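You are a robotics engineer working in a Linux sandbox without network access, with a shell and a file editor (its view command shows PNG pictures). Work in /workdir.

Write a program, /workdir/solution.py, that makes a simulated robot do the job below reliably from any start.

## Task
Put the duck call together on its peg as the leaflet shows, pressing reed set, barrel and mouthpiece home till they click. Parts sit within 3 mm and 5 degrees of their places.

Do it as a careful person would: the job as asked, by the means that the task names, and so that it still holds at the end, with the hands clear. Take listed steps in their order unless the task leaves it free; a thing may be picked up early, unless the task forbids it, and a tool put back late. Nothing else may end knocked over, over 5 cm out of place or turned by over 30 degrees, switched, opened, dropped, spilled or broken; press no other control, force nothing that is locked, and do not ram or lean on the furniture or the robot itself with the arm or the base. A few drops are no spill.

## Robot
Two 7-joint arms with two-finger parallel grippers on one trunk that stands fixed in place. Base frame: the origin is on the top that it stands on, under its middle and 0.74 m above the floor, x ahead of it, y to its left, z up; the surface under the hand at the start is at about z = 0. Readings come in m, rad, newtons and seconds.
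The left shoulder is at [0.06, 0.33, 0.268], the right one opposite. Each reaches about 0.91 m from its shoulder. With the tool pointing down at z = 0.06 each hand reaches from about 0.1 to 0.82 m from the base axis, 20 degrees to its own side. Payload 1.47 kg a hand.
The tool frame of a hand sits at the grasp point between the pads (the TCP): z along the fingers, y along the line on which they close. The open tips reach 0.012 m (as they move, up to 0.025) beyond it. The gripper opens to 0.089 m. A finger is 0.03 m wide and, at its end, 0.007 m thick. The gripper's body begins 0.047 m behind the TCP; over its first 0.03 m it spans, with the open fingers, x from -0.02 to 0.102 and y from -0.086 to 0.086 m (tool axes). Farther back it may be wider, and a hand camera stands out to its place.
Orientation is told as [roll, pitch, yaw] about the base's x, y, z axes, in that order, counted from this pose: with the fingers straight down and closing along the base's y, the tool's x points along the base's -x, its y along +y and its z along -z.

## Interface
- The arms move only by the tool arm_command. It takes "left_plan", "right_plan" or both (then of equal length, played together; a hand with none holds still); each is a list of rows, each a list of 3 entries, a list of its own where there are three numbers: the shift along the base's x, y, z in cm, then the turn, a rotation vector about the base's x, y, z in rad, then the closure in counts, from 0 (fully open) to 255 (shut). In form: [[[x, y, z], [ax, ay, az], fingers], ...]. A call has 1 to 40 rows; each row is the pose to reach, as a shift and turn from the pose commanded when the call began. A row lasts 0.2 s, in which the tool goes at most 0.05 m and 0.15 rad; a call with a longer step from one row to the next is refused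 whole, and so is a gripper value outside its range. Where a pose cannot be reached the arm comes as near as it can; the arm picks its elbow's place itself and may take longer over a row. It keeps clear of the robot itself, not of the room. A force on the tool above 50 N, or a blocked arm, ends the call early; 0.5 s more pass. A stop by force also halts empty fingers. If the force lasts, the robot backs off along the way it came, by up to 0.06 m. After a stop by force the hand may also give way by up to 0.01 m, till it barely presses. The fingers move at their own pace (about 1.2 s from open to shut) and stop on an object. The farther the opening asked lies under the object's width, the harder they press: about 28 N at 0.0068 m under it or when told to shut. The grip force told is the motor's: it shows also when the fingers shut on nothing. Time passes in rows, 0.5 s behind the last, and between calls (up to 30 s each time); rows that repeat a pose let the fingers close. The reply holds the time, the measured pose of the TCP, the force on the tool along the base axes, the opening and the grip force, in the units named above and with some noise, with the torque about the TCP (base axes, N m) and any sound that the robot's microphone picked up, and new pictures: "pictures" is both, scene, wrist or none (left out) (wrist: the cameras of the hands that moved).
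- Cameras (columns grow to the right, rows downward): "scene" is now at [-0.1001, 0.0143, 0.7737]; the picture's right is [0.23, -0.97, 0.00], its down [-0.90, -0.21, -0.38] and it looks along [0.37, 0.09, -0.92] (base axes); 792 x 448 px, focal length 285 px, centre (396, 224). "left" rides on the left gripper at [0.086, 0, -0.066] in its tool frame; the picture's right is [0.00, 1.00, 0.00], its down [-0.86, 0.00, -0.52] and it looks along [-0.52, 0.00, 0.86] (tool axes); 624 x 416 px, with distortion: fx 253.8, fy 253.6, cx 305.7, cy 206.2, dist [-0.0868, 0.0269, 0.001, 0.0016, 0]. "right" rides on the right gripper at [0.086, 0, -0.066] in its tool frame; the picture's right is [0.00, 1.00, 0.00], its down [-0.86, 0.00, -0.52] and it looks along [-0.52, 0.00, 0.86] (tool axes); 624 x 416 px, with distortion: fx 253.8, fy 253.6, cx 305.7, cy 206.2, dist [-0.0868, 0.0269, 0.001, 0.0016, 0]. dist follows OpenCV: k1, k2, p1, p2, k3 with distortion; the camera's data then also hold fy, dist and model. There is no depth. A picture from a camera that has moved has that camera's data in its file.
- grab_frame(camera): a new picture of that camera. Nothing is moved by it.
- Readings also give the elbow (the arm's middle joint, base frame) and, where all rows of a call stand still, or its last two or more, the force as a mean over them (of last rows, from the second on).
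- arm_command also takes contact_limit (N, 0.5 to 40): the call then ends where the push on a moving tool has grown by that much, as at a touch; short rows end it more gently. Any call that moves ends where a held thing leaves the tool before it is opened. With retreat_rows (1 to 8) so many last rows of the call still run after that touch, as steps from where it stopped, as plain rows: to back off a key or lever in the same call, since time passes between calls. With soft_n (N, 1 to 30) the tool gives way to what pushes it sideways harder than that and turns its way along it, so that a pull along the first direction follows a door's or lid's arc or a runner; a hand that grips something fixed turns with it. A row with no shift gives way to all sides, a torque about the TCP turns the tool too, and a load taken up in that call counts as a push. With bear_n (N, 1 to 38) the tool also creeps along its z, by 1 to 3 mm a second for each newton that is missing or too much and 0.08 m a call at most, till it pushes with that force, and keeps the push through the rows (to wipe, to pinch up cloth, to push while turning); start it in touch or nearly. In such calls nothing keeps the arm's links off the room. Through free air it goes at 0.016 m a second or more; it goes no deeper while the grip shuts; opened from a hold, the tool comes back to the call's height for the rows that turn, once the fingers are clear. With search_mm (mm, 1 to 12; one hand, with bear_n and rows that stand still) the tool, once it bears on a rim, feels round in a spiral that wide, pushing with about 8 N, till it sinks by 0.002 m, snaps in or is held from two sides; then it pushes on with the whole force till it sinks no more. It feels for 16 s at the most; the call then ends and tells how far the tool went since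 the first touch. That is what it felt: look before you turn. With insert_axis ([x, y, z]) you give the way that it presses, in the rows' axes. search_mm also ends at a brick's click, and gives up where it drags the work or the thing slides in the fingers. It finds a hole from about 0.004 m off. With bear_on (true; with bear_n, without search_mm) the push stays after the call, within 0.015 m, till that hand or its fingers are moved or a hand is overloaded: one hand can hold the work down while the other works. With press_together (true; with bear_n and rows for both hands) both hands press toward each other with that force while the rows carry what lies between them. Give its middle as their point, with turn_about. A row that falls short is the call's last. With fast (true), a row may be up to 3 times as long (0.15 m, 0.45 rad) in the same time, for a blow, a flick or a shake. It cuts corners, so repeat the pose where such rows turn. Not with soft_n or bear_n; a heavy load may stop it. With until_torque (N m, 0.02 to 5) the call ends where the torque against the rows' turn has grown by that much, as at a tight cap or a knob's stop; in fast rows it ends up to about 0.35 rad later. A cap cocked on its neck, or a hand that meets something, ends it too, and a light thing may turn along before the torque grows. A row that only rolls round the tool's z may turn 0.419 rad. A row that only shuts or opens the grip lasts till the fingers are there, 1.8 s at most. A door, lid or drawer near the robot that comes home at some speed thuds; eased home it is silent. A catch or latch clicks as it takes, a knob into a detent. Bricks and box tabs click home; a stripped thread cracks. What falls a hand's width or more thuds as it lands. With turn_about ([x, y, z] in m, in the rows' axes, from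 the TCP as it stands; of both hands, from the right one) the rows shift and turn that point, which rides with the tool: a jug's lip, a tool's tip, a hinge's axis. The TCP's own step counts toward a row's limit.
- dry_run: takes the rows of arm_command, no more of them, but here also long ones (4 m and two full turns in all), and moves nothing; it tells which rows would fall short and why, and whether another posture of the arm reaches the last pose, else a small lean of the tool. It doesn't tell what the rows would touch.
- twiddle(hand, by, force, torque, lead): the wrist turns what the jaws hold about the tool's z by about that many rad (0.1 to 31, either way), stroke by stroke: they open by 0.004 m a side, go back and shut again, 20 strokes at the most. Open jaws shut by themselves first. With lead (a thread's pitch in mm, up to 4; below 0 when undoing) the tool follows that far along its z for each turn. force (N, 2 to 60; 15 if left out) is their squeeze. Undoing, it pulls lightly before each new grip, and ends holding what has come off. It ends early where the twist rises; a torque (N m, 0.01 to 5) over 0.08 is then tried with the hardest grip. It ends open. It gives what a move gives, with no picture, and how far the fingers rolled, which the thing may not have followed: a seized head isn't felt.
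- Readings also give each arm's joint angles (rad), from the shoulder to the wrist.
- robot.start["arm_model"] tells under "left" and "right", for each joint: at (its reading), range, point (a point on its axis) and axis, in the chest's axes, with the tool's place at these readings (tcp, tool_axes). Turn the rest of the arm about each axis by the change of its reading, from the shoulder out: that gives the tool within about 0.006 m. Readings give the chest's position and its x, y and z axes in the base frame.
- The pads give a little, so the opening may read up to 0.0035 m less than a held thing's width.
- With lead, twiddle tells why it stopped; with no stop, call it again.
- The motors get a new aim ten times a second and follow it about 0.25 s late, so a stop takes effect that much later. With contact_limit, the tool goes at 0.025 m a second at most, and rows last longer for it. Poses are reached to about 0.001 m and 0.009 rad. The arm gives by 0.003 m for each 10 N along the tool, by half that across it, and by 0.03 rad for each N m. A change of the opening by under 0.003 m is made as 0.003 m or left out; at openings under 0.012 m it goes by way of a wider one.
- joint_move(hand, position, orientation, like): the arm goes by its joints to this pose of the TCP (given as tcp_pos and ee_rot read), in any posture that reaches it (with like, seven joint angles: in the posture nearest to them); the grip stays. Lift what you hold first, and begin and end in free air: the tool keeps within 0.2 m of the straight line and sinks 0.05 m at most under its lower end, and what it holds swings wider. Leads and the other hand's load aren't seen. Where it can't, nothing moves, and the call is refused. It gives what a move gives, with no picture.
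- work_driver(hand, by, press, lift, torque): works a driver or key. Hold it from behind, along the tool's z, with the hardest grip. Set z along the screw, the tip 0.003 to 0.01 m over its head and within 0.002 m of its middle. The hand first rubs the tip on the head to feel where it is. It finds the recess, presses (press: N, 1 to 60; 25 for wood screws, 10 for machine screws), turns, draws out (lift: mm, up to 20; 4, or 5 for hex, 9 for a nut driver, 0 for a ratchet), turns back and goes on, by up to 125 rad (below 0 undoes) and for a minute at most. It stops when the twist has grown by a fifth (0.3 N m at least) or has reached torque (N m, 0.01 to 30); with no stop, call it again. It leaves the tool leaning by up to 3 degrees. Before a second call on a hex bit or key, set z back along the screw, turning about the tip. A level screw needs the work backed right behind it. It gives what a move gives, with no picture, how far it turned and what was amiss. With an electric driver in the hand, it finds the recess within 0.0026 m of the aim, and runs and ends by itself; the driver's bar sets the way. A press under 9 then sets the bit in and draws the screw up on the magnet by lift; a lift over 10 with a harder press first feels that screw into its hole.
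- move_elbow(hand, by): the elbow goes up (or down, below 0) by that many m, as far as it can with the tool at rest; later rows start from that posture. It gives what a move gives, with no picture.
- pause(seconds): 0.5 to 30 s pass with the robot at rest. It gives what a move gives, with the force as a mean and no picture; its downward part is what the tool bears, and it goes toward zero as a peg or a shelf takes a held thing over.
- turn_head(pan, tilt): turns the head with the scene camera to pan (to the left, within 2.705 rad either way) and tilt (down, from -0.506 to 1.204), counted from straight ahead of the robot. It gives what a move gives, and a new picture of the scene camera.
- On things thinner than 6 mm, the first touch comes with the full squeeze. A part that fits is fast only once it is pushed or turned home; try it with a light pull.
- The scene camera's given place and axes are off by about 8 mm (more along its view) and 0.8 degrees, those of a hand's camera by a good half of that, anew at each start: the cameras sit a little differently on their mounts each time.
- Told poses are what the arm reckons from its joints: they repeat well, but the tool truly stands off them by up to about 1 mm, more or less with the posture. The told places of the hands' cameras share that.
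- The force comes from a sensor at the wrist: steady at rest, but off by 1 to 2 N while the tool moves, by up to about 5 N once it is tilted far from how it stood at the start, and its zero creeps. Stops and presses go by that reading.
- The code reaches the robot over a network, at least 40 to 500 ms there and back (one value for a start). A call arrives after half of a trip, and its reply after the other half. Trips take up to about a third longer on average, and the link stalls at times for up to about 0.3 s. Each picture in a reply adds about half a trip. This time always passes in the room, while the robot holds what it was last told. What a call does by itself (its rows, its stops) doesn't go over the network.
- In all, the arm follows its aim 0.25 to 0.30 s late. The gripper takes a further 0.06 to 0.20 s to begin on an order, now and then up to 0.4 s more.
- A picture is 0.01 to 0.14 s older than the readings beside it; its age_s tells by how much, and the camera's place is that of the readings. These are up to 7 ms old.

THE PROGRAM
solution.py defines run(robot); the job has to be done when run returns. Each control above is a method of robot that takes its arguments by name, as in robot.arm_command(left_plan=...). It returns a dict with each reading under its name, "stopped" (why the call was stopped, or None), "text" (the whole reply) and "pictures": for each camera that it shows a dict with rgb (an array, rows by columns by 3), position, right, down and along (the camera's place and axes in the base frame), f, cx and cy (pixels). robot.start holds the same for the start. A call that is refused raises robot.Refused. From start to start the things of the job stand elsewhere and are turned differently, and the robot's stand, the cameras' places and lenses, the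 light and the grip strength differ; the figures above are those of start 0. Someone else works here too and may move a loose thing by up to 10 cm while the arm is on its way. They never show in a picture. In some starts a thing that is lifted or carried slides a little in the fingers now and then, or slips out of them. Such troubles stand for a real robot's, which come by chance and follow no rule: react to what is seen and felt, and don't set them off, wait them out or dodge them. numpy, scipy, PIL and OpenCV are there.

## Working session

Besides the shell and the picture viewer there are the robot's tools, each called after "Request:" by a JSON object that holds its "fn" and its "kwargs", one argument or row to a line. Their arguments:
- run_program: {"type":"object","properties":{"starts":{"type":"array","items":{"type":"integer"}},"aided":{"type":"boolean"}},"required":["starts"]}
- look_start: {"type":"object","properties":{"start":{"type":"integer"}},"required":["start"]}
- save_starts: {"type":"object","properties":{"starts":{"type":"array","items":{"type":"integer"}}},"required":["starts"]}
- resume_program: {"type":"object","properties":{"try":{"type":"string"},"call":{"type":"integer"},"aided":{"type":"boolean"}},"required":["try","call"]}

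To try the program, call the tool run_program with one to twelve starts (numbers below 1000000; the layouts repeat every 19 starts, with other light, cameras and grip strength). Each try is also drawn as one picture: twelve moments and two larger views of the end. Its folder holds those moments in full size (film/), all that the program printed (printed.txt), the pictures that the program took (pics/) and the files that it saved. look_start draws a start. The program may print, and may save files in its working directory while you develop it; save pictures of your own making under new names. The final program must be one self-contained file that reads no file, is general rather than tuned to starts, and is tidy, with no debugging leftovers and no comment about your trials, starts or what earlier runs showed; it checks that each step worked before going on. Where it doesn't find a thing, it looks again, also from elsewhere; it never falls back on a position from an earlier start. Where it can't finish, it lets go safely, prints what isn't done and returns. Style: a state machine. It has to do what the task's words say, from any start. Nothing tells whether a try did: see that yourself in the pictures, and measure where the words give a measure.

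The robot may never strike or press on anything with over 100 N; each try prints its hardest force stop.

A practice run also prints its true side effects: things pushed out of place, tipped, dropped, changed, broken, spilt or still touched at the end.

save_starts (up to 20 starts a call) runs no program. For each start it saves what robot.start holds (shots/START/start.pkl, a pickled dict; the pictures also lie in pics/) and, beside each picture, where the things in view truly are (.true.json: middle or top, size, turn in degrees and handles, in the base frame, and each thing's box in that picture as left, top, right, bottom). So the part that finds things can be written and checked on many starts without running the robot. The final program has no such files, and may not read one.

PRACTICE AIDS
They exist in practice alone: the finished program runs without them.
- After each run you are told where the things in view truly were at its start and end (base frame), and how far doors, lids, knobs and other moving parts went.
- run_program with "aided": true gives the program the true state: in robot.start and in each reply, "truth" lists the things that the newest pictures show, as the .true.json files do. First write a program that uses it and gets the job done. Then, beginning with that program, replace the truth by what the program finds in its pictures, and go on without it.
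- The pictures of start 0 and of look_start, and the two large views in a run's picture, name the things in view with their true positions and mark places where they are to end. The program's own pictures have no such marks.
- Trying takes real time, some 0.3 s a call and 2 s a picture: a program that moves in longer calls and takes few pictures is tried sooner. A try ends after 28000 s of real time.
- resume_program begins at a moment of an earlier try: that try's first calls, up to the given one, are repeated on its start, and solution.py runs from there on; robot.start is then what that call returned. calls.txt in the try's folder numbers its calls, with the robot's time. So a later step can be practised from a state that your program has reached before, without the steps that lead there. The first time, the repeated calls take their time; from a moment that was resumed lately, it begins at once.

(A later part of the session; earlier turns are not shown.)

```bash
cd /workdir && cat dev/src/00_head.py dev/src/10_kin.py dev/src/20_world.py dev/src/25_parts.py
```

```text
"""Puts the duck call together on its peg: insert, reed set, barrel, band, mouthpiece.

Lengths are in metres and angles in radians, in the robot's base frame unless said otherwise.
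"""
import cv2
import numpy as np
from scipy import ndimage
from scipy.spatial.transform import Rotation

HANDS = ("left", "right")
SIDE = {"left": 1.0, "right": -1.0}
X, Y, Z = np.eye(3)
DOWN = np.diag([-1.0, 1.0, -1.0])      # tool axes with the fingers down, closing along y
MM = 0.001
DEG = np.pi / 180
HEADINGS = np.arange(12) * np.pi / 6


# ---------------------------------------------------------------- geometry

def turn(vector):
    """Rotation matrix of a rotation vector."""
    return Rotation.from_rotvec(vector).as_matrix()


def turn_of(matrix):
    """Rotation vector of a rotation matrix."""
    return Rotation.from_matrix(matrix).as_rotvec()


def unit(v):
    return v / np.linalg.norm(v, axis=-1, keepdims=True)


def angle_between(a, b):
    return float(np.arccos(np.clip(unit(a) @ unit(b), -1, 1)))


def swing(a, b):
    """The least rotation that takes direction a to direction b."""
    axis = np.cross(a, b)
    if np.linalg.norm(axis) < 1e-9:
        axis = np.cross(a, X if abs(a[0]) < 0.9 else Y)
    return turn(unit(axis) * angle_between(a, b))


def wrap(angle):
    return (angle + np.pi) % (2 * np.pi) - np.pi


def heading_of(v):
    return np.arctan2(v[1], v[0])


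class Pose:
    """A frame: origin p, and axes as the columns of R."""

    def __init__(self, p=(0, 0, 0), R=np.eye(3)):
        self.p, self.R = np.array(p, float), np.array(R, float)

    def __matmul__(self, other):
        return Pose(self.p + self.R @ other.p, self.R @ other.R)

    def __call__(self, points):
        return np.asarray(points) @ self.R.T + self.p

    def inverse(self):
        return Pose(-self.R.T @ self.p, self.R.T)

    def shifted(self, by):
        return Pose(self.p + by, self.R)

    def turned(self, vector, about):
        R = turn(vector)
        return Pose(about + R @ (self.p - about), R @ self.R)

    @property
    def axis(self):
        return self.R[:, 2]


# ---------------------------------------------------------------- arm model

OPEN = 0.0888


def tip_reach(opening):
    """How far the finger tips lie beyond the TCP; the fingers swing on an arc as they close."""
    return np.sqrt(0.055 ** 2 - (0.0355 - (OPEN - opening) / 2) ** 2) - 0.030


def hand_balls(opening):
    """The hand as balls (x, y, z, radius) in the tool frame."""
    tip, half = tip_reach(opening), opening / 2
    balls = [(0.083, y, -0.068, 0.021) for y in (-0.01, 0.01)]
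    balls += [(0.07, 0, -0.1, 0.02), (0.05, 0, -0.13, 0.02), (0, 0, -0.16, 0.045),
              (-0.05, 0, -0.16, 0.025)]
    for s in (-1, 1):
        balls += [(x, s * (half + 0.0035), tip - z, 0.0045)
                  for x in (-0.012, 0, 0.012) for z in (0.0035, 0.012, 0.02, 0.029)]
        balls += [(0, s * (half + 0.007), tip - z, 0.008) for z in (0.023, 0.033, 0.043)]
        balls += [(0, s * (half + 0.02), tip - 0.06, 0.019),
                  (0, s * (half / 2 + 0.042), tip - 0.082, 0.021),
                  (0, s * 0.02, -0.095, 0.04), (0, s * 0.012, -0.125, 0.04)]
    return np.array(balls)


class Kinematics:
    """One arm's forward and inverse kinematics, for many postures at once."""

    # Joint that carries the ball; its centre (ahead, outward, up) from the shoulder with the arm
    # straight up; its radius.
    BALLS = [(1, (0, 0, 0), 0.055), (1, (0, -0.075, 0), 0.055), (1, (0, -0.075, 0.115), 0.06),
             (1, (0, 0, 0.12), 0.055), (2, (0, 0, 0.21), 0.052), (2, (0.0525, 0, 0.293), 0.06),
             (3, (0.0525, 0.08, 0.293), 0.055), (3, (-0.025, 0.08, 0.34), 0.055),
             (3, (-0.025, 0, 0.37), 0.052), (3, (-0.025, 0, 0.44), 0.045),
             (4, (-0.025, 0, 0.51), 0.045), (4, (-0.025, 0.04, 0.57), 0.04),
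             (4, (-0.025, 0.055, 0.6355), 0.045), (5, (-0.025, 0, 0.6355), 0.048),
             (5, (-0.101, 0, 0.615), 0.048), (5, (-0.101, 0, 0.68), 0.045)]

    def __init__(self, start, hand):
        model = start["arm_model"][hand]
        chest = Pose(start["chest position"], np.transpose(start["chest axes"]))
        self.low, self.high = np.transpose(model["range"])
        self.low[4], self.high[4] = -2.1, 2.1       # no postures with the wrist flipped over
        self.points = chest(model["point"])
        self.axes = unit(np.array(model["axis"]) @ chest.R.T)
        tool = chest @ Pose(model["tcp"], turn(turn_of(np.transpose(model["tool_axes"]))))
        R, t = self.links(-np.array([model["at"]]))
        self.tool = Pose(t[0, 6], R[0, 6]) @ tool
        self.points = np.einsum("jab,jb->ja", R[0], self.points) + t[0]
        self.axes = np.einsum("jab,jb->ja", R[0], self.axes)
        self.shoulder = self.points[1]
        self.carrier = [b[0] for b in self.BALLS]
        self.centres = self.shoulder + np.array([b[1] for b in self.BALLS]) * (1, SIDE[hand], 1)
        self.radii = np.array([b[2] for b in self.BALLS])

    def links(self, q):
        """Rigid motion (R, t) of each link for postures q (n x 7)."""
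        R, t = np.eye(3)[None], np.zeros((1, 3))
        Rs, ts = [], []
        for j in range(7):
            K = np.cross(np.eye(3), self.axes[j])
            a = q[:, j, None, None]
            own = np.eye(3) + np.sin(a) * K + (1 - np.cos(a)) * (K @ K)
            t = t + (R @ (self.points[j] - own @ self.points[j])[..., None])[..., 0]
            R = R @ own
            Rs.append(R)
            ts.append(t)
        return np.stack(Rs, 1), np.stack(ts, 1)

    def pose(self, q):
        R, t = self.links(np.array([q]))
        return Pose(t[0, 6], R[0, 6]) @ self.tool

    def solve(self, poses, seeds, rounds=40):
        """Postures near the seeds that reach the poses, and which of them do."""
        goal_p, goal_R = np.array([g.p for g in poses]), np.array([g.R for g in poses])
        q = np.array(seeds, float)
        for _ in range(rounds):
            R, t = self.links(q)
            p = R[:, 6] @ self.tool.p + t[:, 6]
            twist = turn_of(goal_R @ (R[:, 6] @ self.tool.R).transpose(0, 2, 1))
            error = np.hstack([goal_p - p, 0.3 * twist])
            reached = np.linalg.norm(error, axis=1) < 2e-4
            if reached.all():
                break
            axes = np.einsum("njab,jb->nja", R, self.axes)
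            points = np.einsum("njab,jb->nja", R, self.points) + t
            J = np.concatenate([np.cross(axes, p[:, None] - points), 0.3 * axes], 2)
            gram = J.transpose(0, 2, 1) @ J + 2e-4 * np.eye(6)
            step = (J @ np.linalg.solve(gram, error[..., None]))[..., 0]
            step *= 0.5 / np.maximum(np.abs(step).max(1, keepdims=True), 0.5)
            q = np.clip(q + step, self.low + 0.04, self.high - 0.04)
        return q, reached

    def balls(self, q, carried):
        """Ball centres (n x m x 3) and radii of the arm, followed by the carried balls."""
        R, t = self.links(q)
        arm = np.einsum("njab,jb->nja", R[:, self.carrier], self.centres) + t[:, self.carrier]
        hand = self.tool(carried[:, :3]) @ R[:, 6].transpose(0, 2, 1) + t[:, 6, None]
        return np.concatenate([arm, hand], 1), np.r_[self.radii, carried[:, 3]]

    def slack(self, q):
        """How far each posture is from its nearest joint limit."""
        return np.minimum(q - self.low, self.high - q).min(-1)


# ---------------------------------------------------------------- obstacles

class Box:
    def __init__(self, pose, low, high):
        self.pose, self.back = pose, pose.inverse()
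        self.middle, self.half = np.add(low, high) / 2, np.subtract(high, low) / 2

    def distance(self, points):
        d = np.abs(self.back(points) - self.middle) - self.half
        return np.linalg.norm(np.maximum(d, 0), axis=-1) + np.minimum(d.max(-1), 0)

    def corners(self):
        return self.pose(self.middle + self.half * (np.indices((2, 2, 2)).reshape(3, 8).T * 2 - 1))


class Drum:
    """A cylinder from a to b."""

    def __init__(self, a, b, radius):
        a, b = np.array(a, float), np.array(b, float)
        self.middle, self.axis = (a + b) / 2, unit(b - a)
        self.half, self.radius = np.linalg.norm(b - a) / 2, radius

    def distance(self, points):
        d = points - self.middle
        along = d @ self.axis
        out = np.sqrt(np.maximum((d * d).sum(-1) - along ** 2, 0)) - self.radius
        end = np.abs(along) - self.half
        inside = np.minimum(np.maximum(out, end), 0)
        return np.hypot(np.maximum(out, 0), np.maximum(end, 0)) + inside

    def corners(self):
        a = np.arange(16) * np.pi / 8
        ring = self.radius * np.c_[np.cos(a), np.sin(a), 0 * a] @ swing(Z, self.axis).T
        return np.vstack([self.middle + s * self.half * self.axis + ring for s in (-1, 1)])


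MAST = [Drum((0, 0, 0), (0, 0, 0.046), 0.051), Drum((0, 0, 0), (0, 0, 0.09), 0.036),
        Box(Pose(), (-0.08, -0.023, 0.088), (0.078, 0.023, 0.116)),
        Drum((-0.01, 0, 0.11), (-0.13, 0, 0.75), 0.022),
        Drum((-0.11, 0, 0.7), (-0.11, 0, 0.9), 0.09)]
COLUMNS = [Drum((0.06, y, 0), (0.06, y, top), radius)
           for y in (-0.33, 0.33) for top, radius in ((0.012, 0.064), (0.2, 0.048))]
COLUMNS += [Box(Pose((0, y, 0)), (-0.045, -0.028, 0), (0.02, 0.028, 0.06)) for y in (-0.33, 0.33)]



# ---------------------------------------------------------------- the things on the bench

def turned(profile, arc=np.pi, count=36):
    """Convex pieces of a solid of revolution from (height, radius) pairs in mm."""
    a = np.linspace(-arc, arc, count + 1)
    rings = [np.c_[r * np.cos(a), r * np.sin(a), np.full(len(a), z)] * MM for z, r in profile]
    return [np.vstack([low, high]) for low, high in zip(rings, rings[1:]) if high[0, 2] > low[0, 2]]


def tube(inner, outer, length):
    """Convex pieces of a tube given in mm."""
    a = np.linspace(-0.21, 0.21, 3)
    piece = np.vstack([np.c_[r * np.cos(a), r * np.sin(a), np.full(3, z)] * MM
                       for r in (inner, outer) for z in (0, length)])
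    return [piece @ turn(Z * k * np.pi / 8).T for k in range(16)]


def brick(low, high):
    """The corners of a box given in mm."""
    return np.stack(np.meshgrid(*zip(low, high)), -1).reshape(-1, 3) * MM


def circle(z, radius, y=0):
    """A level circle given in mm."""
    a = np.arange(36) * np.pi / 18
    return np.c_[radius * np.cos(a), y + radius * np.sin(a), np.full(36, z)] * MM


class Thing:
    """Something that is looked for.

    It has a colour, convex pieces, rims (closed lines on its end faces) and ways it can rest.
    """

    def __init__(self, name, colour, pieces, rims, rests):
        self.name, self.colour, self.pieces, self.rims, self.rests = name, colour, pieces, rims, rests
        self.corners = np.vstack(pieces)
        self.middle = (self.corners.min(0) + self.corners.max(0)) / 2
        self.size = np.ptp(self.corners, axis=0)

    def shapes(self, pose):
        return [Box(pose, piece.min(0), piece.max(0)) for piece in self.pieces]


class Part(Thing):
    """A turned part. Its frame lies in its lower end, with z along it as it is to stand.

    Figures are given in mm. profile: (height, radius) pairs; grip: the heights between which it
    is gripped; clear, seat: the height of its lower end over the bench where it passes the top
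    of the stack, and where it is home; inside: how near to home it is surely in its fit;
    slope: the angle (degrees) at which it lies on its side.
    """

    def __init__(self, name, colour, profile, rims, grip, clear, seat, inside, clicks, slope=0,
                 pieces=None, rolls=(0,)):
        self.clicks, self.profile = clicks, np.array(profile) * MM
        self.grip, self.clear, self.seat = np.array(grip) * MM, clear * MM, seat * MM
        self.inside = inside * MM
        self.length, self.radius = self.profile.max(0)
        self.width = 2 * np.interp(self.grip.mean(), *self.profile.T)
        self.stands = self.length < 6 * self.radius
        rests = [turn(Z * yaw) @ turn(-Y * (90 + slope) * DEG) @ turn(Z * roll * DEG)
                 for yaw in np.arange(16) * np.pi / 8 for roll in rolls]
        rests += [np.eye(3), turn(X * np.pi)] if self.stands else []
        super().__init__(name, colour, pieces or turned(profile), rims, rests)

    def shapes(self, pose):
        return [Drum(pose.p, pose.p + self.length * pose.axis, self.radius)]

    def balls(self, pose):
        heights = np.linspace(self.radius / 2, self.length - self.radius / 2, 4)
        return np.c_[pose.p + heights[:, None] * pose.axis, np.full(4, self.radius)]


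BLOCK_TOP, PEG_TOP = 0.018, 0.046
FLAT = [turn(Z * yaw) for yaw in np.arange(-6, 6) * np.pi / 12]
BLOCK = Thing("peg block", "brown", [brick((-34, -49, 0), (34, 49, 18))],
              [brick((-34, -49, 18), (34, 49, 18))[[0, 2, 6, 4]],
               circle(19, 4, -38), circle(19, 4, 38), circle(46, 4.2)], FLAT)
SOCKET = Thing("socket", "tan", [brick((-22, -34, 0), (22, 34, 5))] + turned([(5, 12.7), (20, 12.7)]),
               [circle(20, 6.4)], FLAT)
INSERT = Part("insert", "dark",
              [(0, 15.8), (3, 15.8), (12, 13.0), (20, 11.5), (29, 11.5), (35, 14.5), (45, 14.5),
               (45, 9.5), (60, 9.5), (63, 8.6)],
              [circle(63, 8.6), circle(63, 6.2), circle(0, 15.8), circle(0, 6.2)],
              grip=(35, 45), clear=46, seat=19, inside=20, clicks=False, slope=2)
REED_BODY = [(0, 4.8), (3, 6.0), (13.5, 6.0), (13.5, 7.8), (27, 7.8)]
BOARD = turned([(37, 7.5), (56, 7.5)], 1.65, 18)[0] * (-1, 1, 1)
REED = Part("reed set", "white", REED_BODY + [(56, 7.8)], [BOARD[19:]],
            grip=(15.5, 27), clear=82, seat=68.3, inside=9, clicks=True, rolls=(0, 90, 180, 270),
            pieces=turned(REED_BODY) + turned([(27, 7.4), (37, 7.4)]) + [BOARD])
REED_HEAD = Thing("end of the tone board", "white", [BOARD[19:]], [], [])
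BARREL = Part("barrel", "green",
              [(0, 14.5), (3, 16.2), (14, 16.2), (21, 14.0), (28, 16.2), (50, 16.2), (50, 12.5),
               (69, 12.5), (72, 11.3)], [circle(72, 10), circle(0, 10)],
              grip=(28, 50), clear=124.3, seat=64, inside=14, clicks=True)
BAND = Part("band", "brass", [(0, 17.4), (12, 17.4)],
            [circle(z, r) for z in (0, 12) for r in (13.5, 17.4)],
            grip=(2, 12), clear=136, seat=114, inside=14, clicks=False, pieces=tube(13.3, 17.4, 12))
MOUTHPIECE = Part("mouthpiece", "dark", [(0, 16.2), (8, 16.2), (19, 12.6), (24, 13.6), (28, 13.4)],
                  [circle(28, 13.4), circle(28, 7.6), circle(0, 16.2), circle(0, 13)],
                  grip=(2, 8), clear=136, seat=126, inside=8.5, clicks=True, slope=7)
PARTS = (INSERT, REED, BARREL, BAND, MOUTHPIECE)
```

```bash
cd /workdir && cat dev/src/30_arm.py dev/src/50_grasp.py
```

```text
# ---------------------------------------------------------------- moving an arm

class Setback(Exception):
    """A step did not work; the state machine decides what to do about it."""


class Rig:
    """The robot with its newest readings, and what is known to be in its way."""

    def __init__(self, robot):
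        self.robot, self.reading = robot, robot.start
        self.obstacles, self.clicks = {}, 0
        self.arms = {hand: Arm(self, hand) for hand in HANDS}

    def room_for(self, centres, radii, touch=()):
        """Free space round balls; bigger ones are given more room.

        Small ones (the fingers and their load) may come up to the things named in touch.
        """
        exempt = np.where(radii < 0.0195, 1.0, 0.0)
        near = centres[..., 2] + exempt * ("bench" in touch)
        for name, shapes in self.obstacles.items():
            for shape in shapes:
                near = np.minimum(near, shape.distance(centres) + exempt * (name in touch))
        near -= 0.25 * radii
        for shape in MAST + COLUMNS:
            near = np.minimum(near, shape.distance(centres))
        return near - radii

    def call(self, control, **arguments):
        self.reading = getattr(self.robot, control)(**arguments)
        self.clicks += any(sound in str(self.reading.get("heard")) for sound in ("snap", "click"))
        return self.reading


class Arm:
    GAPS = (0.025, 0.01)        # the room that is wanted on the way, and the least that will do
    PARKED = (1.0, -0.35, -1.7, 1.6, -0.35, 1.55)

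    def __init__(self, rig, hand):
        self.rig, self.hand = rig, hand
        self.model = Kinematics(rig.robot.start, hand)
        self.closure, self.mount = 0, NOMINAL_MOUNT
        self.load = np.zeros((0, 4))        # what the hand holds, as balls in the tool frame
        self.failed = []                    # postures that turned out to be of no use
        self.random = np.random.default_rng(0)

    def read(self, name):
        return np.array(self.rig.reading[f"{self.hand}_{name}"], float)

    @property
    def pose(self):
        return Pose(self.read("tcp_pos"),
                    Rotation.from_euler("xyz", self.read("ee_rot")).as_matrix() @ DOWN)

    @property
    def q(self):
        return self.read("joint angles")

    @property
    def opening(self):
        return min(float(self.read("grip_width")), OPEN)

    @property
    def force(self):
        return self.read("contact_force")

    @property
    def other(self):
        return self.rig.arms[HANDS[self.hand == "left"]]

    def carried(self):
        return np.vstack([hand_balls(self.opening), self.load])

    # -- planning

    def gap(self, q, carried=None, touch=(), alone=False):
        """Least free space round the arm in each posture; alone takes the other arm as parked."""
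        carried = self.carried() if carried is None else carried
        centres, radii = self.model.balls(np.atleast_2d(q), carried)
        gap = self.rig.room_for(centres[:, 4:], radii[4:], touch).min(1)
        big = np.flatnonzero(radii > 0.018)
        wrist = big[big >= 12]
        their_q = self.other.parked() if alone else self.other.q
        theirs, their_radii = self.other.model.balls(their_q[None], self.other.carried())
        wide = their_radii > 0.018
        pairs = [(centres[:, wrist], radii[wrist], centres[:, :5], radii[:5]),
                 (centres[:, big], radii[big], theirs[:, wide], their_radii[wide] + 0.018)]
        for a, ra, b, rb in pairs:
            apart = np.linalg.norm(a[:, :, None] - b[:, None], axis=-1) - ra[:, None] - rb
            gap = np.minimum(gap, apart.min((1, 2)))
        return gap

    def postures(self, poses):
        """Postures that reach the poses: (index of the pose, posture), several for each."""
        seeds, index = [], []
        for i, pose in enumerate(poses):
            to = pose.p - 0.2 * pose.axis - self.model.shoulder
            heading = -SIDE[self.hand] * heading_of(to)
            for twist in (-0.9, 0.0, 0.9):
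                for wrist, roll in ((0, -2.0), (0, 0.0), (0, 2.0), (-1.5, 0.0), (1.5, 0.0)):
                    seeds.append((heading - twist, -0.3, twist, 2.4, wrist, 1.0, roll))
                    index.append(i)
        index = np.array(index)
        q, reached = self.model.solve([poses[i] for i in index], seeds)
        return index[reached], q[reached]

    def strain(self, q):
        """How awkward postures are: near a joint's limit, twisted, or with the elbow low."""
        elbow = self.model.balls(q, np.zeros((0, 4)))[0][:, 5, 2]
        return (6 * np.maximum(0.35 - self.model.slack(q), 0) + 0.25 * np.abs(q[:, 2])
                + 0.1 * np.abs(q[:, 4]) + 8 * np.maximum(0.45 - elbow, 0))

    def distrust(self, q):
        """The number of failed postures that are much like a posture."""
        return sum(np.abs(q - failed)[:6].max() < 0.35 for failed in self.failed)

    def follow(self, q, goals, steps=4):
        """Postures (steps x n x 7) on straight ways from q to the goals; which ways succeed."""
        R, t = self.model.links(q)
        starts = [Pose(t[i, 6], R[i, 6]) @ self.model.tool for i in range(len(q))]
        twists = turn_of(np.array([g.R @ s.R.T for s, g in zip(starts, goals)]))
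        way, fine = [], np.ones(len(q), bool)
        for share in np.arange(1, steps + 1) / steps:
            between = [Pose(s.p + share * (g.p - s.p), turned @ s.R)
                       for s, g, turned in zip(starts, goals, turn(share * twists))]
            after, reached = self.model.solve(between, q, 12)
            fine &= reached & (np.abs(after - q).max(1) < 0.7)
            way.append(after)
            q = after
        return np.array(way), fine

    def low_ways(self, goal):
        """Ways on which the load goes straight toward its goal and rises late, the lowest first."""
        shares = np.linspace(0, 1, 13)[1:, None]
        seeds = self.q + shares * (goal - self.q)
        tools, load = [self.model.pose(q) for q in seeds], self.load[:, :3].mean(0)
        a, b = self.model.pose(self.q)(load), tools[-1](load)
        for rise_from, lift in ((0.5, 0.0), (0.25, 0.0), (0.0, 0.0), (0.0, 0.04)):
            points = a + shares * (b - a)
            points[:, 2:] = (a[2] + (b - a)[2] * ramp(shares, rise_from, rise_from + 0.35)
                             + lift * np.sin(np.pi * shares))
            q, reached = self.model.solve([tool.shifted(point - tool(load))
                                           for tool, point in zip(tools, points)], seeds)
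            if reached.all() and np.abs(np.diff([self.q, *q], axis=0))[:, :6].max() < 0.6:
                yield list(q)

    def route(self, goal):
        """Corner postures of a free way through joint space, or None."""
        start = self.q

        def free(corners, wanted):
            path = np.vstack([np.linspace(a, b, int(np.abs(b - a).max() / 0.035) + 2)
                              for a, b in zip(corners, corners[1:])])
            gaps = self.gap(path)
            # Near its ends a way need not have more room than they have.
            need = [gaps[k] - 2 * MM + 0.04 * np.abs(path - path[k]).max(1) for k in (0, -1)]
            return (gaps > np.minimum(wanted, np.minimum(*need))).all()

        for way in self.low_ways(goal) if len(self.load) else ():
            if free([start, *way], 0.015):
                return way
        if free([start, goal], self.GAPS[0]):
            return [goal]
        ends = [self.model.pose(start), self.model.pose(goal)]
        raised = [Pose((*e.p[:2], max(e.p[2] + 0.03, height)), e.R)
                  for height in (0.15, 0.22, 0.34) for e in ends]
        above = self.model.solve(raised, [start, goal] * 3)[0].reshape(3, 2, 7)
        ways = [[]] + [way for a, b in above for way in ([a], [b], [a, b])]
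        for spread in np.linspace(0.2, 1.0, 90):
            a, b = above[self.random.integers(3)]
            via = (a + b) / 2 + spread * self.random.normal(size=7) * (1, 0.7, 0.7, 0.7, 1, 1, 1)
            via = np.clip(via, self.model.low + 0.1, self.model.high - 0.1)
            if self.gap(via)[0] > self.GAPS[1]:
                ways += [[via], [a, via, b]]
        ways.sort(key=lambda w: np.linalg.norm(np.diff([start, *w, goal], axis=0), axis=1).sum())
        tries = [(w, self.GAPS[0]) for w in ways[:25]] + [(w, self.GAPS[1]) for w in ways]
        return next(([*w, goal] for w, wanted in tries if free([start, *w, goal], wanted)), None)

    # -- moving

    def travel(self, goal):
        """Goes through free air to a posture; tells whether it got there."""
        corners = self.route(goal)
        if corners is None:
            return False
        for corner in corners:
            start = self.q
            stride = np.array((1, 1, 1, 1, 1.5, 1.5, 3)) * (0.2 if len(self.load) else 1)
            count = int((np.abs(corner - start) / stride).max()) + 1
            for q in np.linspace(start, corner, count + 1)[1:]:
                pose = self.model.pose(q)
                angles = Rotation.from_matrix(pose.R @ DOWN).as_euler("xyz")
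                try:
                    reply = self.rig.call("joint_move", hand=self.hand, position=pose.p.tolist(),
                                          orientation=angles.tolist(), like=q.tolist())
                except self.rig.robot.Refused:
                    return False
                if reply["stopped"]:
                    raise Setback(f"a move was stopped: {reply['stopped']}")
                if np.abs(self.q - q).max() > 0.5:
                    return False
        return True

    def options(self, ways, carried=None, touch=(), alone=False):
        """Postures from which ways can be followed, best first, as (cost, way's index, posture).

        A way is a list of tool poses: a start in free air, then the ends of straight moves.
        """
        index, first = self.postures([way[0] for way in ways])
        if not len(first):
            return []
        _, distinct = np.unique(np.c_[index, np.round(first / 0.35)], axis=0, return_index=True)
        index, first = index[distinct], first[distinct]
        gap = self.gap(first, carried, alone=alone) - 0.004
        strain, q = self.strain(first), first
        for leg in range(1, len(ways[0])):
            steps, fine = self.follow(q, [ways[i][leg] for i in index])
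            for q in steps:
                gap = np.minimum(gap, np.where(fine, self.gap(q, carried, touch, alone), -1))
                strain = np.maximum(strain, self.strain(q))
        cost = strain + 0.06 * np.abs(first - self.q).sum(1) + 2e4 * np.maximum(0.014 - gap, 0) ** 2
        cost += [1.5 * self.distrust(q) for q in first]
        return [(cost[k], index[k], first[k]) for k in np.argsort(cost) if gap[k] > 0]

    def begin(self, q, way):
        """Travels to a way's start in a posture, and tells whether the way is open from there."""
        if self.travel(q) and all(self.can_glide(pose) for pose in way[1:]):
            return True
        self.failed.append(q)
        return False

    def reach(self, ways, costs=None, carried=None, touch=()):
        """Travels to the start of whichever way is easiest; returns its index, or None."""
        options = self.options(ways, carried, touch)
        if costs is not None:
            options.sort(key=lambda option: option[0] + costs[option[1]])
        distrust = [self.distrust(q) for _, _, q in options[:20]]
        for before, (_, i, q) in zip(distrust, options):
            if self.distrust(q) == before and self.begin(q, ways[i]):
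                return i
        return None

    def parked(self):
        return np.r_[self.PARKED, np.clip(self.q[6], -2.5, 2.5)]

    def park(self):
        """Folds the arm away to its own side."""
        return np.abs(self.parked() - self.q).max() < 0.1 or self.travel(self.parked())

    def rows(self, goal, step, hold=0):
        here = self.pose
        shift, twist = goal.p - here.p, turn_of(goal.R @ here.R.T)
        count = int(np.ceil(max(np.linalg.norm(shift) / step, np.linalg.norm(twist) / 0.12, 1)))
        count = min(count, 40 - hold)
        shares = np.r_[np.arange(1, count + 1) / count, np.ones(hold)]
        return [[(100 * s * shift).tolist(), (s * twist).tolist(), self.closure] for s in shares]

    def can_glide(self, goal):
        reply = self.rig.robot.dry_run(**{self.hand + "_plan": self.rows(goal, 0.02)})
        return "fall short" not in reply["text"]

    def glide(self, goal, step=0.025, hold=0, **options):
        """Moves the tool straight to a pose; returns the reply."""
        plan = {self.hand + "_plan": self.rows(goal, step, hold)}
        return self.rig.call("arm_command", pictures="none", **plan, **options)

    def settle(self, goal, **options):
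        """Glides to a pose and trims what error is left."""
        for _ in range(3):
            if self.glide(goal, hold=1, **options)["stopped"]:
                raise Setback(f"a move was stopped: {self.rig.reading['stopped']}")
            here = self.pose
            if (np.linalg.norm(goal.p - here.p) < 0.4 * MM
                    and np.linalg.norm(turn_of(goal.R @ here.R.T)) < 0.006):
                break

    def nudge(self, shift):
        """Shifts the tool's aim a little, and lets the force settle."""
        row = [(100 * np.array(shift)).tolist(), [0, 0, 0], self.closure]
        self.rig.call("arm_command", pictures="none", **{self.hand + "_plan": [row] * 3})

    def grip(self, opening):
        self.closure = int(np.clip(round(255 * (1 - opening / OPEN)), 0, 255))
        self.rig.call("arm_command", pictures="none",
                      **{self.hand + "_plan": [[[0, 0, 0], [0, 0, 0], self.closure]] * 2})




# ---------------------------------------------------------------- ways to hold a part

PAD = 0.015         # half the width of a finger
KEEP_OFF = 0.007    # this near its axis, pads below a part's grip would land on the stack


class Grasp:
    """The tool's pose in a part's grasp frame, and the openings on the way in and when shut.

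    Grasps of one kind hold the part alike; with no kind, the part can only be set down again.
    """

    def __init__(self, tool, width, margin, cost, kind=None):
        self.tool, self.width, self.cost, self.kind = tool, width, cost, kind
        self.wide = min(width + 2 * margin, OPEN)


def grasp_frame(pose):
    """A part's frame; where the part lies, rolled so that x points up."""
    if abs(pose.axis[2]) > 0.8:
        return pose
    up = unit(Z - pose.axis[2] * pose.axis)
    return Pose(pose.p, np.c_[up, np.cross(pose.axis, up), pose.axis])


def across(slant, corner, flip, width):
    """A grasp across a part's axis, the hand slanting from its top end toward its x.

    corner: (x, z) of the corner of the pads that lies nearest to the part's lower end.
    """
    inward = -np.array((np.sin(slant), 0, np.cos(slant)))
    edge = np.array((-np.cos(slant), 0, np.sin(slant)))
    R = np.c_[flip * edge, np.cross(inward, flip * edge), inward]
    return Pose(np.insert(corner, 1, 0) + PAD * edge - tip_reach(width) * inward, R)


def grasps(part, pose):
    """The ways to take a part as it rests."""
    low, high = part.grip
    spins = [Pose(R=turn(Z * a)) for a in np.arange(16) * np.pi / 8]
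    depth = min(pose(part.middle)[2] - 2 * MM, part.radius - 2 * MM, 13 * MM)
    found = []
    for flip in (1, -1):
        if pose.axis[2] > 0.8:
            for slant in np.array((0, 12, 24, 36)[flip < 0:]) * DEG:
                tool = across(slant, (min(PAD, 2 * MM / np.tan(slant + 1e-6)), low), flip, part.width)
                found += [(spin @ tool, part.width, 5 * slant, (slant, flip)) for spin in spins]
        elif pose.axis[2] < -0.8:
            over = Pose((0, 0, part.length), turn(X * np.pi))
            for slant, x in ((45 * DEG, 8 * MM), (55 * DEG, 4 * MM)):
                tool = across(slant, (x, part.length - 0.02), flip, 2 * part.radius)
                found += [(over @ spin @ tool, 2 * part.radius, 0, None) for spin in spins]
        else:
            for slant in np.array((90, 80, 75, 65, 55, 45)) * DEG:
                x = 2 * PAD * np.cos(slant) - depth
                z = low - max(x - KEEP_OFF, 0) * np.tan(slant)
                contact = high - z - max(x * np.tan(slant), -x / np.tan(slant))
                if contact > 3 * MM:
                    found.append((across(slant, (x, z), flip, part.width), part.width,
                                  2 * max(1 - contact / 0.011, 0), (slant, flip)))
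            for lean in (0, 0.3, -0.3, 0.6, -0.6, 0.9, -0.9) if part.length > 2 * part.radius else ():
                R = turn(Z * lean) @ np.c_[flip * Y, -flip * Z, -X]
                tips = part.middle - (depth - PAD * abs(np.sin(lean))) * X
                found.append((Pose(tips - tip_reach(part.length) * R[:, 2], R), part.length,
                              3 * abs(lean), None))
    return [Grasp(tool, width, margin, cost + extra, kind) for tool, width, cost, kind in found
            for margin, extra in ((0.011, 0), (0.004, 1.0))]
```

```bash
cd /workdir && cat dev/src/40_view.py dev/src/45_sight.py
```

```text
# ---------------------------------------------------------------- pictures

NOMINAL_MOUNT = Pose((0.0865, 0, -0.0661),
                     turn(turn_of([[0, -0.856, -0.517], [1, 0, 0], [0, -0.517, 0.856]])))
FIELD = np.float32([(-1.7, -1.2), (1.7, -1.2), (1.7, 1.2), (-1.7, 1.2)])    # on the plane z = 1


def ramp(x, zero, one):
    return np.clip((x - zero) / (one - zero), 0, 1)


def disc(radius):
    return cv2.getStructuringElement(cv2.MORPH_ELLIPSE, (2 * int(radius) + 1,) * 2)


def finger_pieces(opening):
    """What the hand camera sees of its own fingers, as convex pieces in the tool frame."""
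    pieces = [brick((-15, 0, -46), (16.5, 7.2, -1)), brick((-9, 0, -46), (9, 14.5, -23)),
              np.vstack([brick((-13, 1, -56), (17, 28, -42)), brick((-13, 15, -85), (17, 62, -70))])]
    return [(piece + (0, opening / 2, tip_reach(opening))) * (1, s, 1)
            for piece in pieces for s in (-1, 1)]


class View:
    """A picture of a hand camera, with the tool's pose and opening when it was taken."""

    def __init__(self, picture, tool, opening, mount):
        self.tool, self.opening, self.mount = tool, opening, mount
        self.focal = np.array([picture["f"], picture.get("fy", picture["f"])])
        self.centre = np.array([picture["cx"], picture["cy"]])
        self.dist = np.array(picture.get("dist", np.zeros(5)), float)
        self.rgb = cv2.GaussianBlur(picture["rgb"].astype(np.float32), (0, 0), 0.7)
        self.height, self.width = self.rgb.shape[:2]
        self.in_the_way = self.robot = self.hidden = self.ground = self.tone = self.colours = None

    @property
    def camera(self):
        return self.tool @ self.mount

    def pixels(self, points):
        """Pixels of points given in the camera's frame."""
        x, y = np.clip(points[..., :2] / np.maximum(points[..., 2:], 0.005), -2.5, 2.5).T
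        k1, k2, p1, p2, k3 = self.dist
        r2 = np.minimum(x * x + y * y, 3.2)
        radial = 1 + r2 * (k1 + r2 * (k2 + r2 * k3))
        bent = (x * radial + 2 * p1 * x * y + p2 * (r2 + 2 * x * x),
                y * radial + 2 * p2 * x * y + p1 * (r2 + 2 * y * y))
        return np.transpose(bent) * self.focal + self.centre

    def project(self, points):
        return self.pixels(self.camera.inverse()(points))

    def scale(self, point):
        """Pixels to the metre at a point."""
        return self.focal[0] / max(self.camera.inverse()(point)[2], 0.02)

    def at_height(self, pixels, z):
        """Where the pixels' rays meet the level z."""
        seen = (np.reshape(pixels, (-1, 1, 2)) - self.centre) / self.focal
        xy = cv2.undistortPoints(seen, np.eye(3), self.dist)[:, 0]
        camera = self.camera
        rays = np.c_[xy, np.ones(len(xy))] @ camera.R.T
        return camera.p + rays * ((z - camera.p[2]) / np.minimum(rays[:, 2], -1e-3))[:, None]

    def lookup(self, image, pixels, outside=0):
        """The image's values at the nearest pixels."""
        u, v = np.round(pixels).astype(int).T
        inside = (u >= 0) & (u < self.width) & (v >= 0) & (v < self.height)
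        return np.where(inside, image[v * inside, u * inside], outside)

    def paint(self, pieces, pose=Pose()):
        """The silhouette of a body."""
        mask = np.zeros((self.height, self.width), np.uint8)
        to_camera = self.camera.inverse() @ pose
        for piece in pieces:
            corners = in_front(to_camera(piece))
            if len(corners) < 3:
                continue
            flat = hull_of(corners)[1]
            if len(flat) > 2 and np.abs(flat).max() > 1.5:
                area, flat = cv2.intersectConvexConvex(np.float32(100 * flat), 100 * FIELD)
                flat = flat[:, 0] / 100 if area > 0 else []
            if len(flat) > 2:
                flat = np.linspace(flat, np.roll(flat, -1, 0), 4, False, axis=1).reshape(-1, 2)
                pixels = self.pixels(np.c_[flat, np.ones(len(flat))])
                cv2.fillPoly(mask, [np.int32(np.round(16 * pixels))], 1, shift=4)
        return mask

    def study(self, in_the_way):
        """Marks what the robot hides, and rates each pixel for each colour against the bench's."""
        hidden = self.paint(finger_pieces(self.opening), self.tool) | self.paint(in_the_way)
        hidden[-28:] = 1
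        self.in_the_way = in_the_way
        self.robot = cv2.dilate(hidden, disc(2)) > 0
        grid = np.mgrid[:self.width:4, :self.height:4].reshape(2, -1).T
        x, y, _ = self.at_height(grid, 0).T
        near = (x > -0.05) & (x < 0.38) & (np.abs(y) < 0.4) & (self.lookup(self.robot, grid) == 0)
        u, v = (grid[near] if near.sum() > 400 else grid).T
        self.tone = self.rgb / np.maximum(np.median(self.rgb[v, u], 0), 1)
        r, g, b = cv2.split(self.tone)
        red, blue = r - g - 0.06 * (1 - g), b - g + 0.3 * (1 - g)
        scale = self.focal[0] / max(self.camera.p[2], 0.12)
        shade = cv2.morphologyEx(np.minimum(g[::4, ::4], 1.05), cv2.MORPH_CLOSE, disc(0.008 * scale))
        light = g / np.maximum(cv2.resize(cv2.blur(shade, (5, 5)), g.shape[::-1]), 0.3)
        green = ramp((g - r) / (g + r + 0.1), 0.08, 0.2)
        sheen = np.maximum(ramp(blue, 0.1, 0.2), ramp(red, 0.04, 0.08) * ramp(blue, -0.12, -0.05))
        dark = np.maximum(ramp(light, 0.55, 0.38), sheen * ramp(light, 1.0, 0.8))
        white = ramp(blue, 0.1, 0.25) * ramp(light, 0.42, 0.62) * ramp(red, 0.05, 0) * (1 - green)
        cork = ramp(red, -0.02, 0.04) * cv2.morphologyEx(white, cv2.MORPH_CLOSE, disc(0.007 * scale))
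        self.colours = {
            "green": np.maximum(green, 0.45 * ramp(g, 0.2, 0.1)),
            "dark": dark * (1 - green),
            "white": np.maximum(white, cork),
            "brass": ramp(blue / (g + 0.2), -0.06, -0.2) * ramp(light, 0.25, 0.4) * (1 - green),
            "brown": np.maximum(ramp(red, 0.03, 0.08), ramp(red, -0.04, 0) * ramp(blue, 0.08, 0.16))
            * ramp(light, 0.25, 0.4),
            "tan": ramp(red, 0.01, 0.045) * ramp(red, 0.2, 0.13) * ramp(light, 0.7, 0.9),
            "bench": ramp(np.abs(red), 0.07, 0.04) * ramp(np.abs(blue), 0.2, 0.12) * ramp(g, 0.3, 0.4)}
        self.cover({})

    def cover(self, places):
        """Allows for things whose places are known: parts hide what is there, fixtures are ground."""
        self.hidden, self.ground = self.robot, self.colours["bench"]
        for thing, pose in places.items():
            mask = cv2.dilate(self.paint(thing.pieces, pose), disc(2)) > 0
            if thing in PARTS:
                self.hidden = self.hidden | mask
            else:
                self.ground = np.maximum(self.ground, mask)


def sample(image, pixels):
    """Interpolated values of an image at an n x m x 2 array of pixels."""
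    return cv2.remap(image, pixels.astype(np.float32), None, cv2.INTER_LINEAR,
                     borderMode=cv2.BORDER_REPLICATE)


def find_steps(image, pixels, normals, reach):
    """Along each normal, the offset of the strongest step and its size.

    In a one-channel image only falling steps count; in a colour image any change does.
    """
    side = 3 if reach < 4 else 5
    offsets = np.arange(-2 * reach - side, 2 * reach + side + 1) / 2
    lines = sample(image, pixels[:, None] + offsets[:, None] * normals[:, None])
    kernel = np.r_[np.ones(side), 0, -np.ones(side)] / side
    step = ndimage.correlate1d(lines, kernel, axis=1)[:, side:-side]
    step = np.linalg.norm(step, axis=2) if step.ndim == 3 else step
    offsets = offsets[side:-side]
    best = np.clip((step * (1 - 0.3 * (offsets / reach) ** 2)).argmax(1), 1, len(offsets) - 2)
    before, peak, after = (step[np.arange(len(best)), best + k] for k in (-1, 0, 1))
    bend = np.minimum(before - 2 * peak + after, -1e-6)
    return offsets[best] + np.clip(0.5 * (before - after) / bend, -1, 1) / 2, peak


def adjust(pixels_of, x, normals, offsets, weights, spread, scale):
    """Robust least squares: parameters that move an outline by the offsets along its normals.

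    The parameters are held near zero within their spreads. A common swelling of the outline, as
    blur and sharpening make it, is solved for as well. Returns them and the offsets left over.
    """
    here = pixels_of(x)
    J = np.transpose([((pixels_of(x + 0.01 * d) - here) * normals).sum(1) / 0.01
                      for d in np.diag(spread)] + [np.full(len(here), 0.3)])
    left = offsets
    for soft in (4, 2, 1, 1):
        w = weights / (1 + (left / (soft * scale)) ** 2) / (2 * scale) ** 2
        step = np.linalg.solve((J.T * w) @ J + np.eye(len(x) + 1),
                               (J.T * w) @ offsets - np.r_[x / spread, 0])
        left = offsets - J @ step
    return x + step[:-1] * spread, left


def in_front(corners, near=0.01):
    """What lies in front of the camera of a convex piece in its frame."""
    front, back = corners[corners[:, 2] > near], corners[corners[:, 2] <= near, None]
    cuts = front + (back - front) * (near - front[:, 2:]) / (back - front)[..., 2:]
    return np.vstack([front, cuts.reshape(-1, 3)])


def hull_of(corners):
    """A convex piece in the camera's frame: its outline's corners, in 3D and on the plane z = 1."""
    flat = corners[:, :2] / np.maximum(corners[:, 2:], 0.005)
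    order = cv2.convexHull(np.float32(1000 * flat), returnPoints=False)[:, 0]
    order = order[np.abs(flat[order] - flat[np.roll(order, 1)]).sum(1) > 1e-5]
    return corners[order], flat[order]


def depth_inside(flat_points, hulls):
    """How deep each point lies inside each of the flat hulls (below zero: outside)."""
    sides = np.vstack([np.roll(flat, -1, 0) - flat for flat in hulls])
    inward = np.c_[-sides[:, 1], sides[:, 0]] / np.hypot(*sides.T)[:, None]
    depth = flat_points @ inward.T - (inward * np.vstack(hulls)).sum(1)
    return np.minimum.reduceat(depth, np.cumsum([0] + [len(flat) for flat in hulls[:-1]]), axis=1)


def spaced(view, corners, spacing):
    """Points evenly spaced in the picture round a closed line in the camera's frame; their sides."""
    sides = np.roll(corners, -1, 0) - corners
    way = np.r_[0, np.cumsum(np.hypot(*(view.pixels(corners + sides) - view.pixels(corners)).T))]
    at = np.interp(np.arange(spacing / 2, min(way[-1], 2000), spacing), way, np.arange(len(way)))
    k = at.astype(int) % len(corners)
    return np.c_[corners[k] + (at % 1)[:, None] * sides[k], sides[k]]


def outline(view, thing, pose, spacing=2.0):
    """Points (in the thing's frame) on its rims and outer edge, and their normals in the picture."""
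    to_camera = view.camera.inverse() @ pose
    hulls = [hull_of(to_camera(piece)) for piece in thing.pieces]
    line = np.vstack([spaced(view, corners, spacing) for corners, _ in hulls])
    flat = line[:, :2] / np.maximum(line[:, 2:3], 0.005)
    line = line[depth_inside(flat, [flat for _, flat in hulls]).max(1) < 0.05 / view.focal[0]]
    eye = to_camera.inverse().p
    rims = [spaced(view, to_camera(rim), spacing) for rim in thing.rims
            if unit(eye - rim[0])[2] * np.sign(rim[0, 2] - thing.middle[2]) > 0.25]
    if sum(len(rim) for rim in rims):
        rims = np.vstack(rims)
        apart = np.linalg.norm(view.pixels(line[:, :3])[:, None] - view.pixels(rims[:, :3]), axis=2)
        line = np.vstack([line[apart.min(1) > 4], rims])
    points = line[:, :3]
    along = view.pixels(points + 1e-4 * unit(line[:, 3:])) - view.pixels(points)
    along /= np.maximum(np.linalg.norm(along, axis=1, keepdims=True), 1e-9)
    return to_camera.inverse()(points), np.c_[along[:, 1], -along[:, 0]]


# ---------------------------------------------------------------- finding things

def nudged(pose, frame, x):
    """The pose after a shift x[:3] and a turn x[3:] along and about the frame's axes."""
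    return pose.turned(frame.R @ x[3:], frame.p).shifted(frame.R @ x[:3])


def edges(view, thing, pose, reach):
    """Where a thing's outline is seen: points on the thing, normals, offsets and weights."""
    points, normals = outline(view, thing, pose)
    pixels = view.project(pose(points))
    reach = int(np.clip(round(reach * view.scale(pose(thing.middle))), 2, 14))
    seen = np.all([~view.lookup(view.hidden, pixels + k * normals, True) for k in (-1.5, 1.5)], 0)
    if not seen.any():
        return points[seen], normals[seen], np.zeros(0), np.zeros(0)
    offsets, steps = find_steps(np.sqrt(view.tone + 0.05), pixels[seen], normals[seen], reach)
    return points[seen], normals[seen], offsets, ramp(steps, 0.02, 0.12)


def fit(thing, pose, views, frame, spread, reaches):
    """Fits a thing's outline to the pictures, within spreads along and about the frame's axes.

    Returns the pose, and the share of the outline that lies on edges in the pictures.
    """
    x, support = np.zeros(6), 0.0
    for reach in reaches:
        found = [edges(view, thing, nudged(pose, frame, x), reach) for view in views]
        normals, offsets, weights = (np.concatenate([f[k] for f in found]) for k in (1, 2, 3))
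        if len(offsets) < 10:
            return pose, 0.0

        def pixels_of(x):
            moved = nudged(pose, frame, x)
            return np.vstack([view.project(moved(f[0])) for view, f in zip(views, found)])

        x, left = adjust(pixels_of, x, normals, offsets, weights, np.array(spread), 0.4)
        support = float(np.mean(weights * ramp(np.abs(left), 1.4, 0.5)))
    return nudged(pose, frame, x), support


def overlap(thing, pose, view):
    """How well a thing's colour fills its silhouette and ends there; how clearly it lies on open
    ground; and the share of the silhouette that is in sight."""
    mask = view.paint(thing.pieces, pose)
    scale = view.scale(pose(thing.middle))
    rim = cv2.dilate(mask, disc(2 + 0.004 * scale)) > cv2.dilate(mask, disc(1))
    inside, rim = (mask > 0) & ~view.hidden, rim & ~view.hidden
    framed = view.lookup(np.ones_like(mask), view.project(pose(thing.corners[::3]))).mean()
    share = framed * inside.sum() / max(mask.sum(), 1)
    if share < 0.2 or not rim.any():
        return 0.0, 0.0, 0.0
    colour = view.colours[thing.colour]
    score = colour[inside].sum() / (inside.sum() + colour[rim].sum())
    return float(score), float(ramp(view.ground[rim].mean(), 0.1, 0.5)), float(share)


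def resting(thing, R, x, y, level):
    """The pose of a thing that rests on a level, with its middle over (x, y)."""
    return Pose(np.r_[(x, y) - (R @ thing.middle)[:2], level - (thing.corners @ R[2]).min()], R)


def guesses(thing, view, level_at):
    """Resting poses that match patches of the thing's colour in one picture, with their scores."""
    colour = np.float32(view.colours[thing.colour] * ~view.hidden)
    signed = 2 * colour - ~view.hidden
    scale = view.focal[0] / max(view.camera.p[2], 0.1)
    patch = (cv2.GaussianBlur(colour, (0, 0), 0.4 * scale * np.median(thing.size))
             - cv2.GaussianBlur(colour, (0, 0), 0.8 * scale * thing.size.max()))
    patch *= 0.2 + cv2.GaussianBlur(view.ground * ~view.hidden, (0, 0), 0.6 * scale * thing.size.max())
    peaks = np.argwhere((patch == cv2.dilate(patch, disc(4))) & (patch > 0.04))[:, ::-1]
    seeds = [(pixel, level_at(view.at_height(pixel, 0.015)[0]))
             for pixel in sorted(peaks, key=lambda p: -patch[p[1], p[0]])]
    found = []
    for pixel, level in [seed for seed in seeds if seed[1] is not None][:6]:
        best = []
        for R in thing.rests:
            height = resting(thing, R, 0, 0, level)(thing.middle)[2]
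            middle = view.at_height(pixel, height)[0]
            mask = view.paint(thing.pieces, resting(thing, R, *middle[:2], level))
            u, v, w, h = cv2.boundingRect(mask)
            play = int(0.35 * thing.size.max() * view.scale(middle)) + 2
            if w * h:
                window = cv2.copyMakeBorder(signed, *[play] * 4, cv2.BORDER_CONSTANT)
                gain = cv2.matchTemplate(window[v:v + h + 2 * play, u:u + w + 2 * play],
                                         np.float32(mask[v:v + h, u:u + w]), cv2.TM_CCORR)
                _, top, _, at = cv2.minMaxLoc(gain)
                middle = view.at_height(pixel + at - play, height)[0]
                best.append((top, resting(thing, R, *middle[:2], level)))
        for _, pose in sorted(best, key=lambda b: -b[0])[:4 + len(best) // 16]:
            score, open_ground, share = overlap(thing, pose, view)
            found.append((score * open_ground * ramp(share, 0.2, 0.6), pose))
    return found


def fit_resting(thing, pose, views, propped=False, doubtful=False):
    """Fits a thing that rests level, or propped up; returns its pose and how well it matches.

    A doubtful match counts only as far as it lies on open ground.
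    """
    frame = Pose(pose(thing.middle), turn(Z * heading_of(pose.axis)))
    rise, pitch = (0.008, 0.3) if propped else (1e-6, 1e-5)
    roll = 0.5 if abs(pose.axis[2]) < 0.7 else pitch
    pose, support = fit(thing, pose, views, frame, (0.01, 0.01, rise, roll, pitch, 0.3),
                        np.array((6, 4, 2, 1, 1) if propped else (2, 1, 1)) * MM)
    scores, open_ground, shares = np.transpose([overlap(thing, pose, view) for view in views])
    scores *= open_ground if doubtful else 1
    return pose, scores @ shares / max(shares.sum(), 0.6) * (0.4 + 0.6 * support)


def find(thing, views, level_at):
    """The resting pose that best matches the pictures, and how well it does (0 to 1)."""
    found = [guess for view in views for guess in guesses(thing, view, level_at)]
    tried, best = [], (None, 0.0)
    for score, pose in sorted(found, key=lambda g: -g[0]):
        fresh = all(np.linalg.norm(pose.p - t.p) > 0.008 or np.abs(pose.R - t.R).max() > 0.5
                    for t in tried)
        if score > 0.25 and fresh and len(tried) < 12:
            tried.append(pose)
            best = max(best, fit_resting(thing, pose, views, doubtful=True), key=lambda b: b[1])
    if len(views) > 1 and 0.2 < best[1] < 0.55:
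        propped = fit_resting(thing, best[0], views, propped=True, doubtful=True)
        best = propped if propped[1] > best[1] + 0.1 else best
    return best
```

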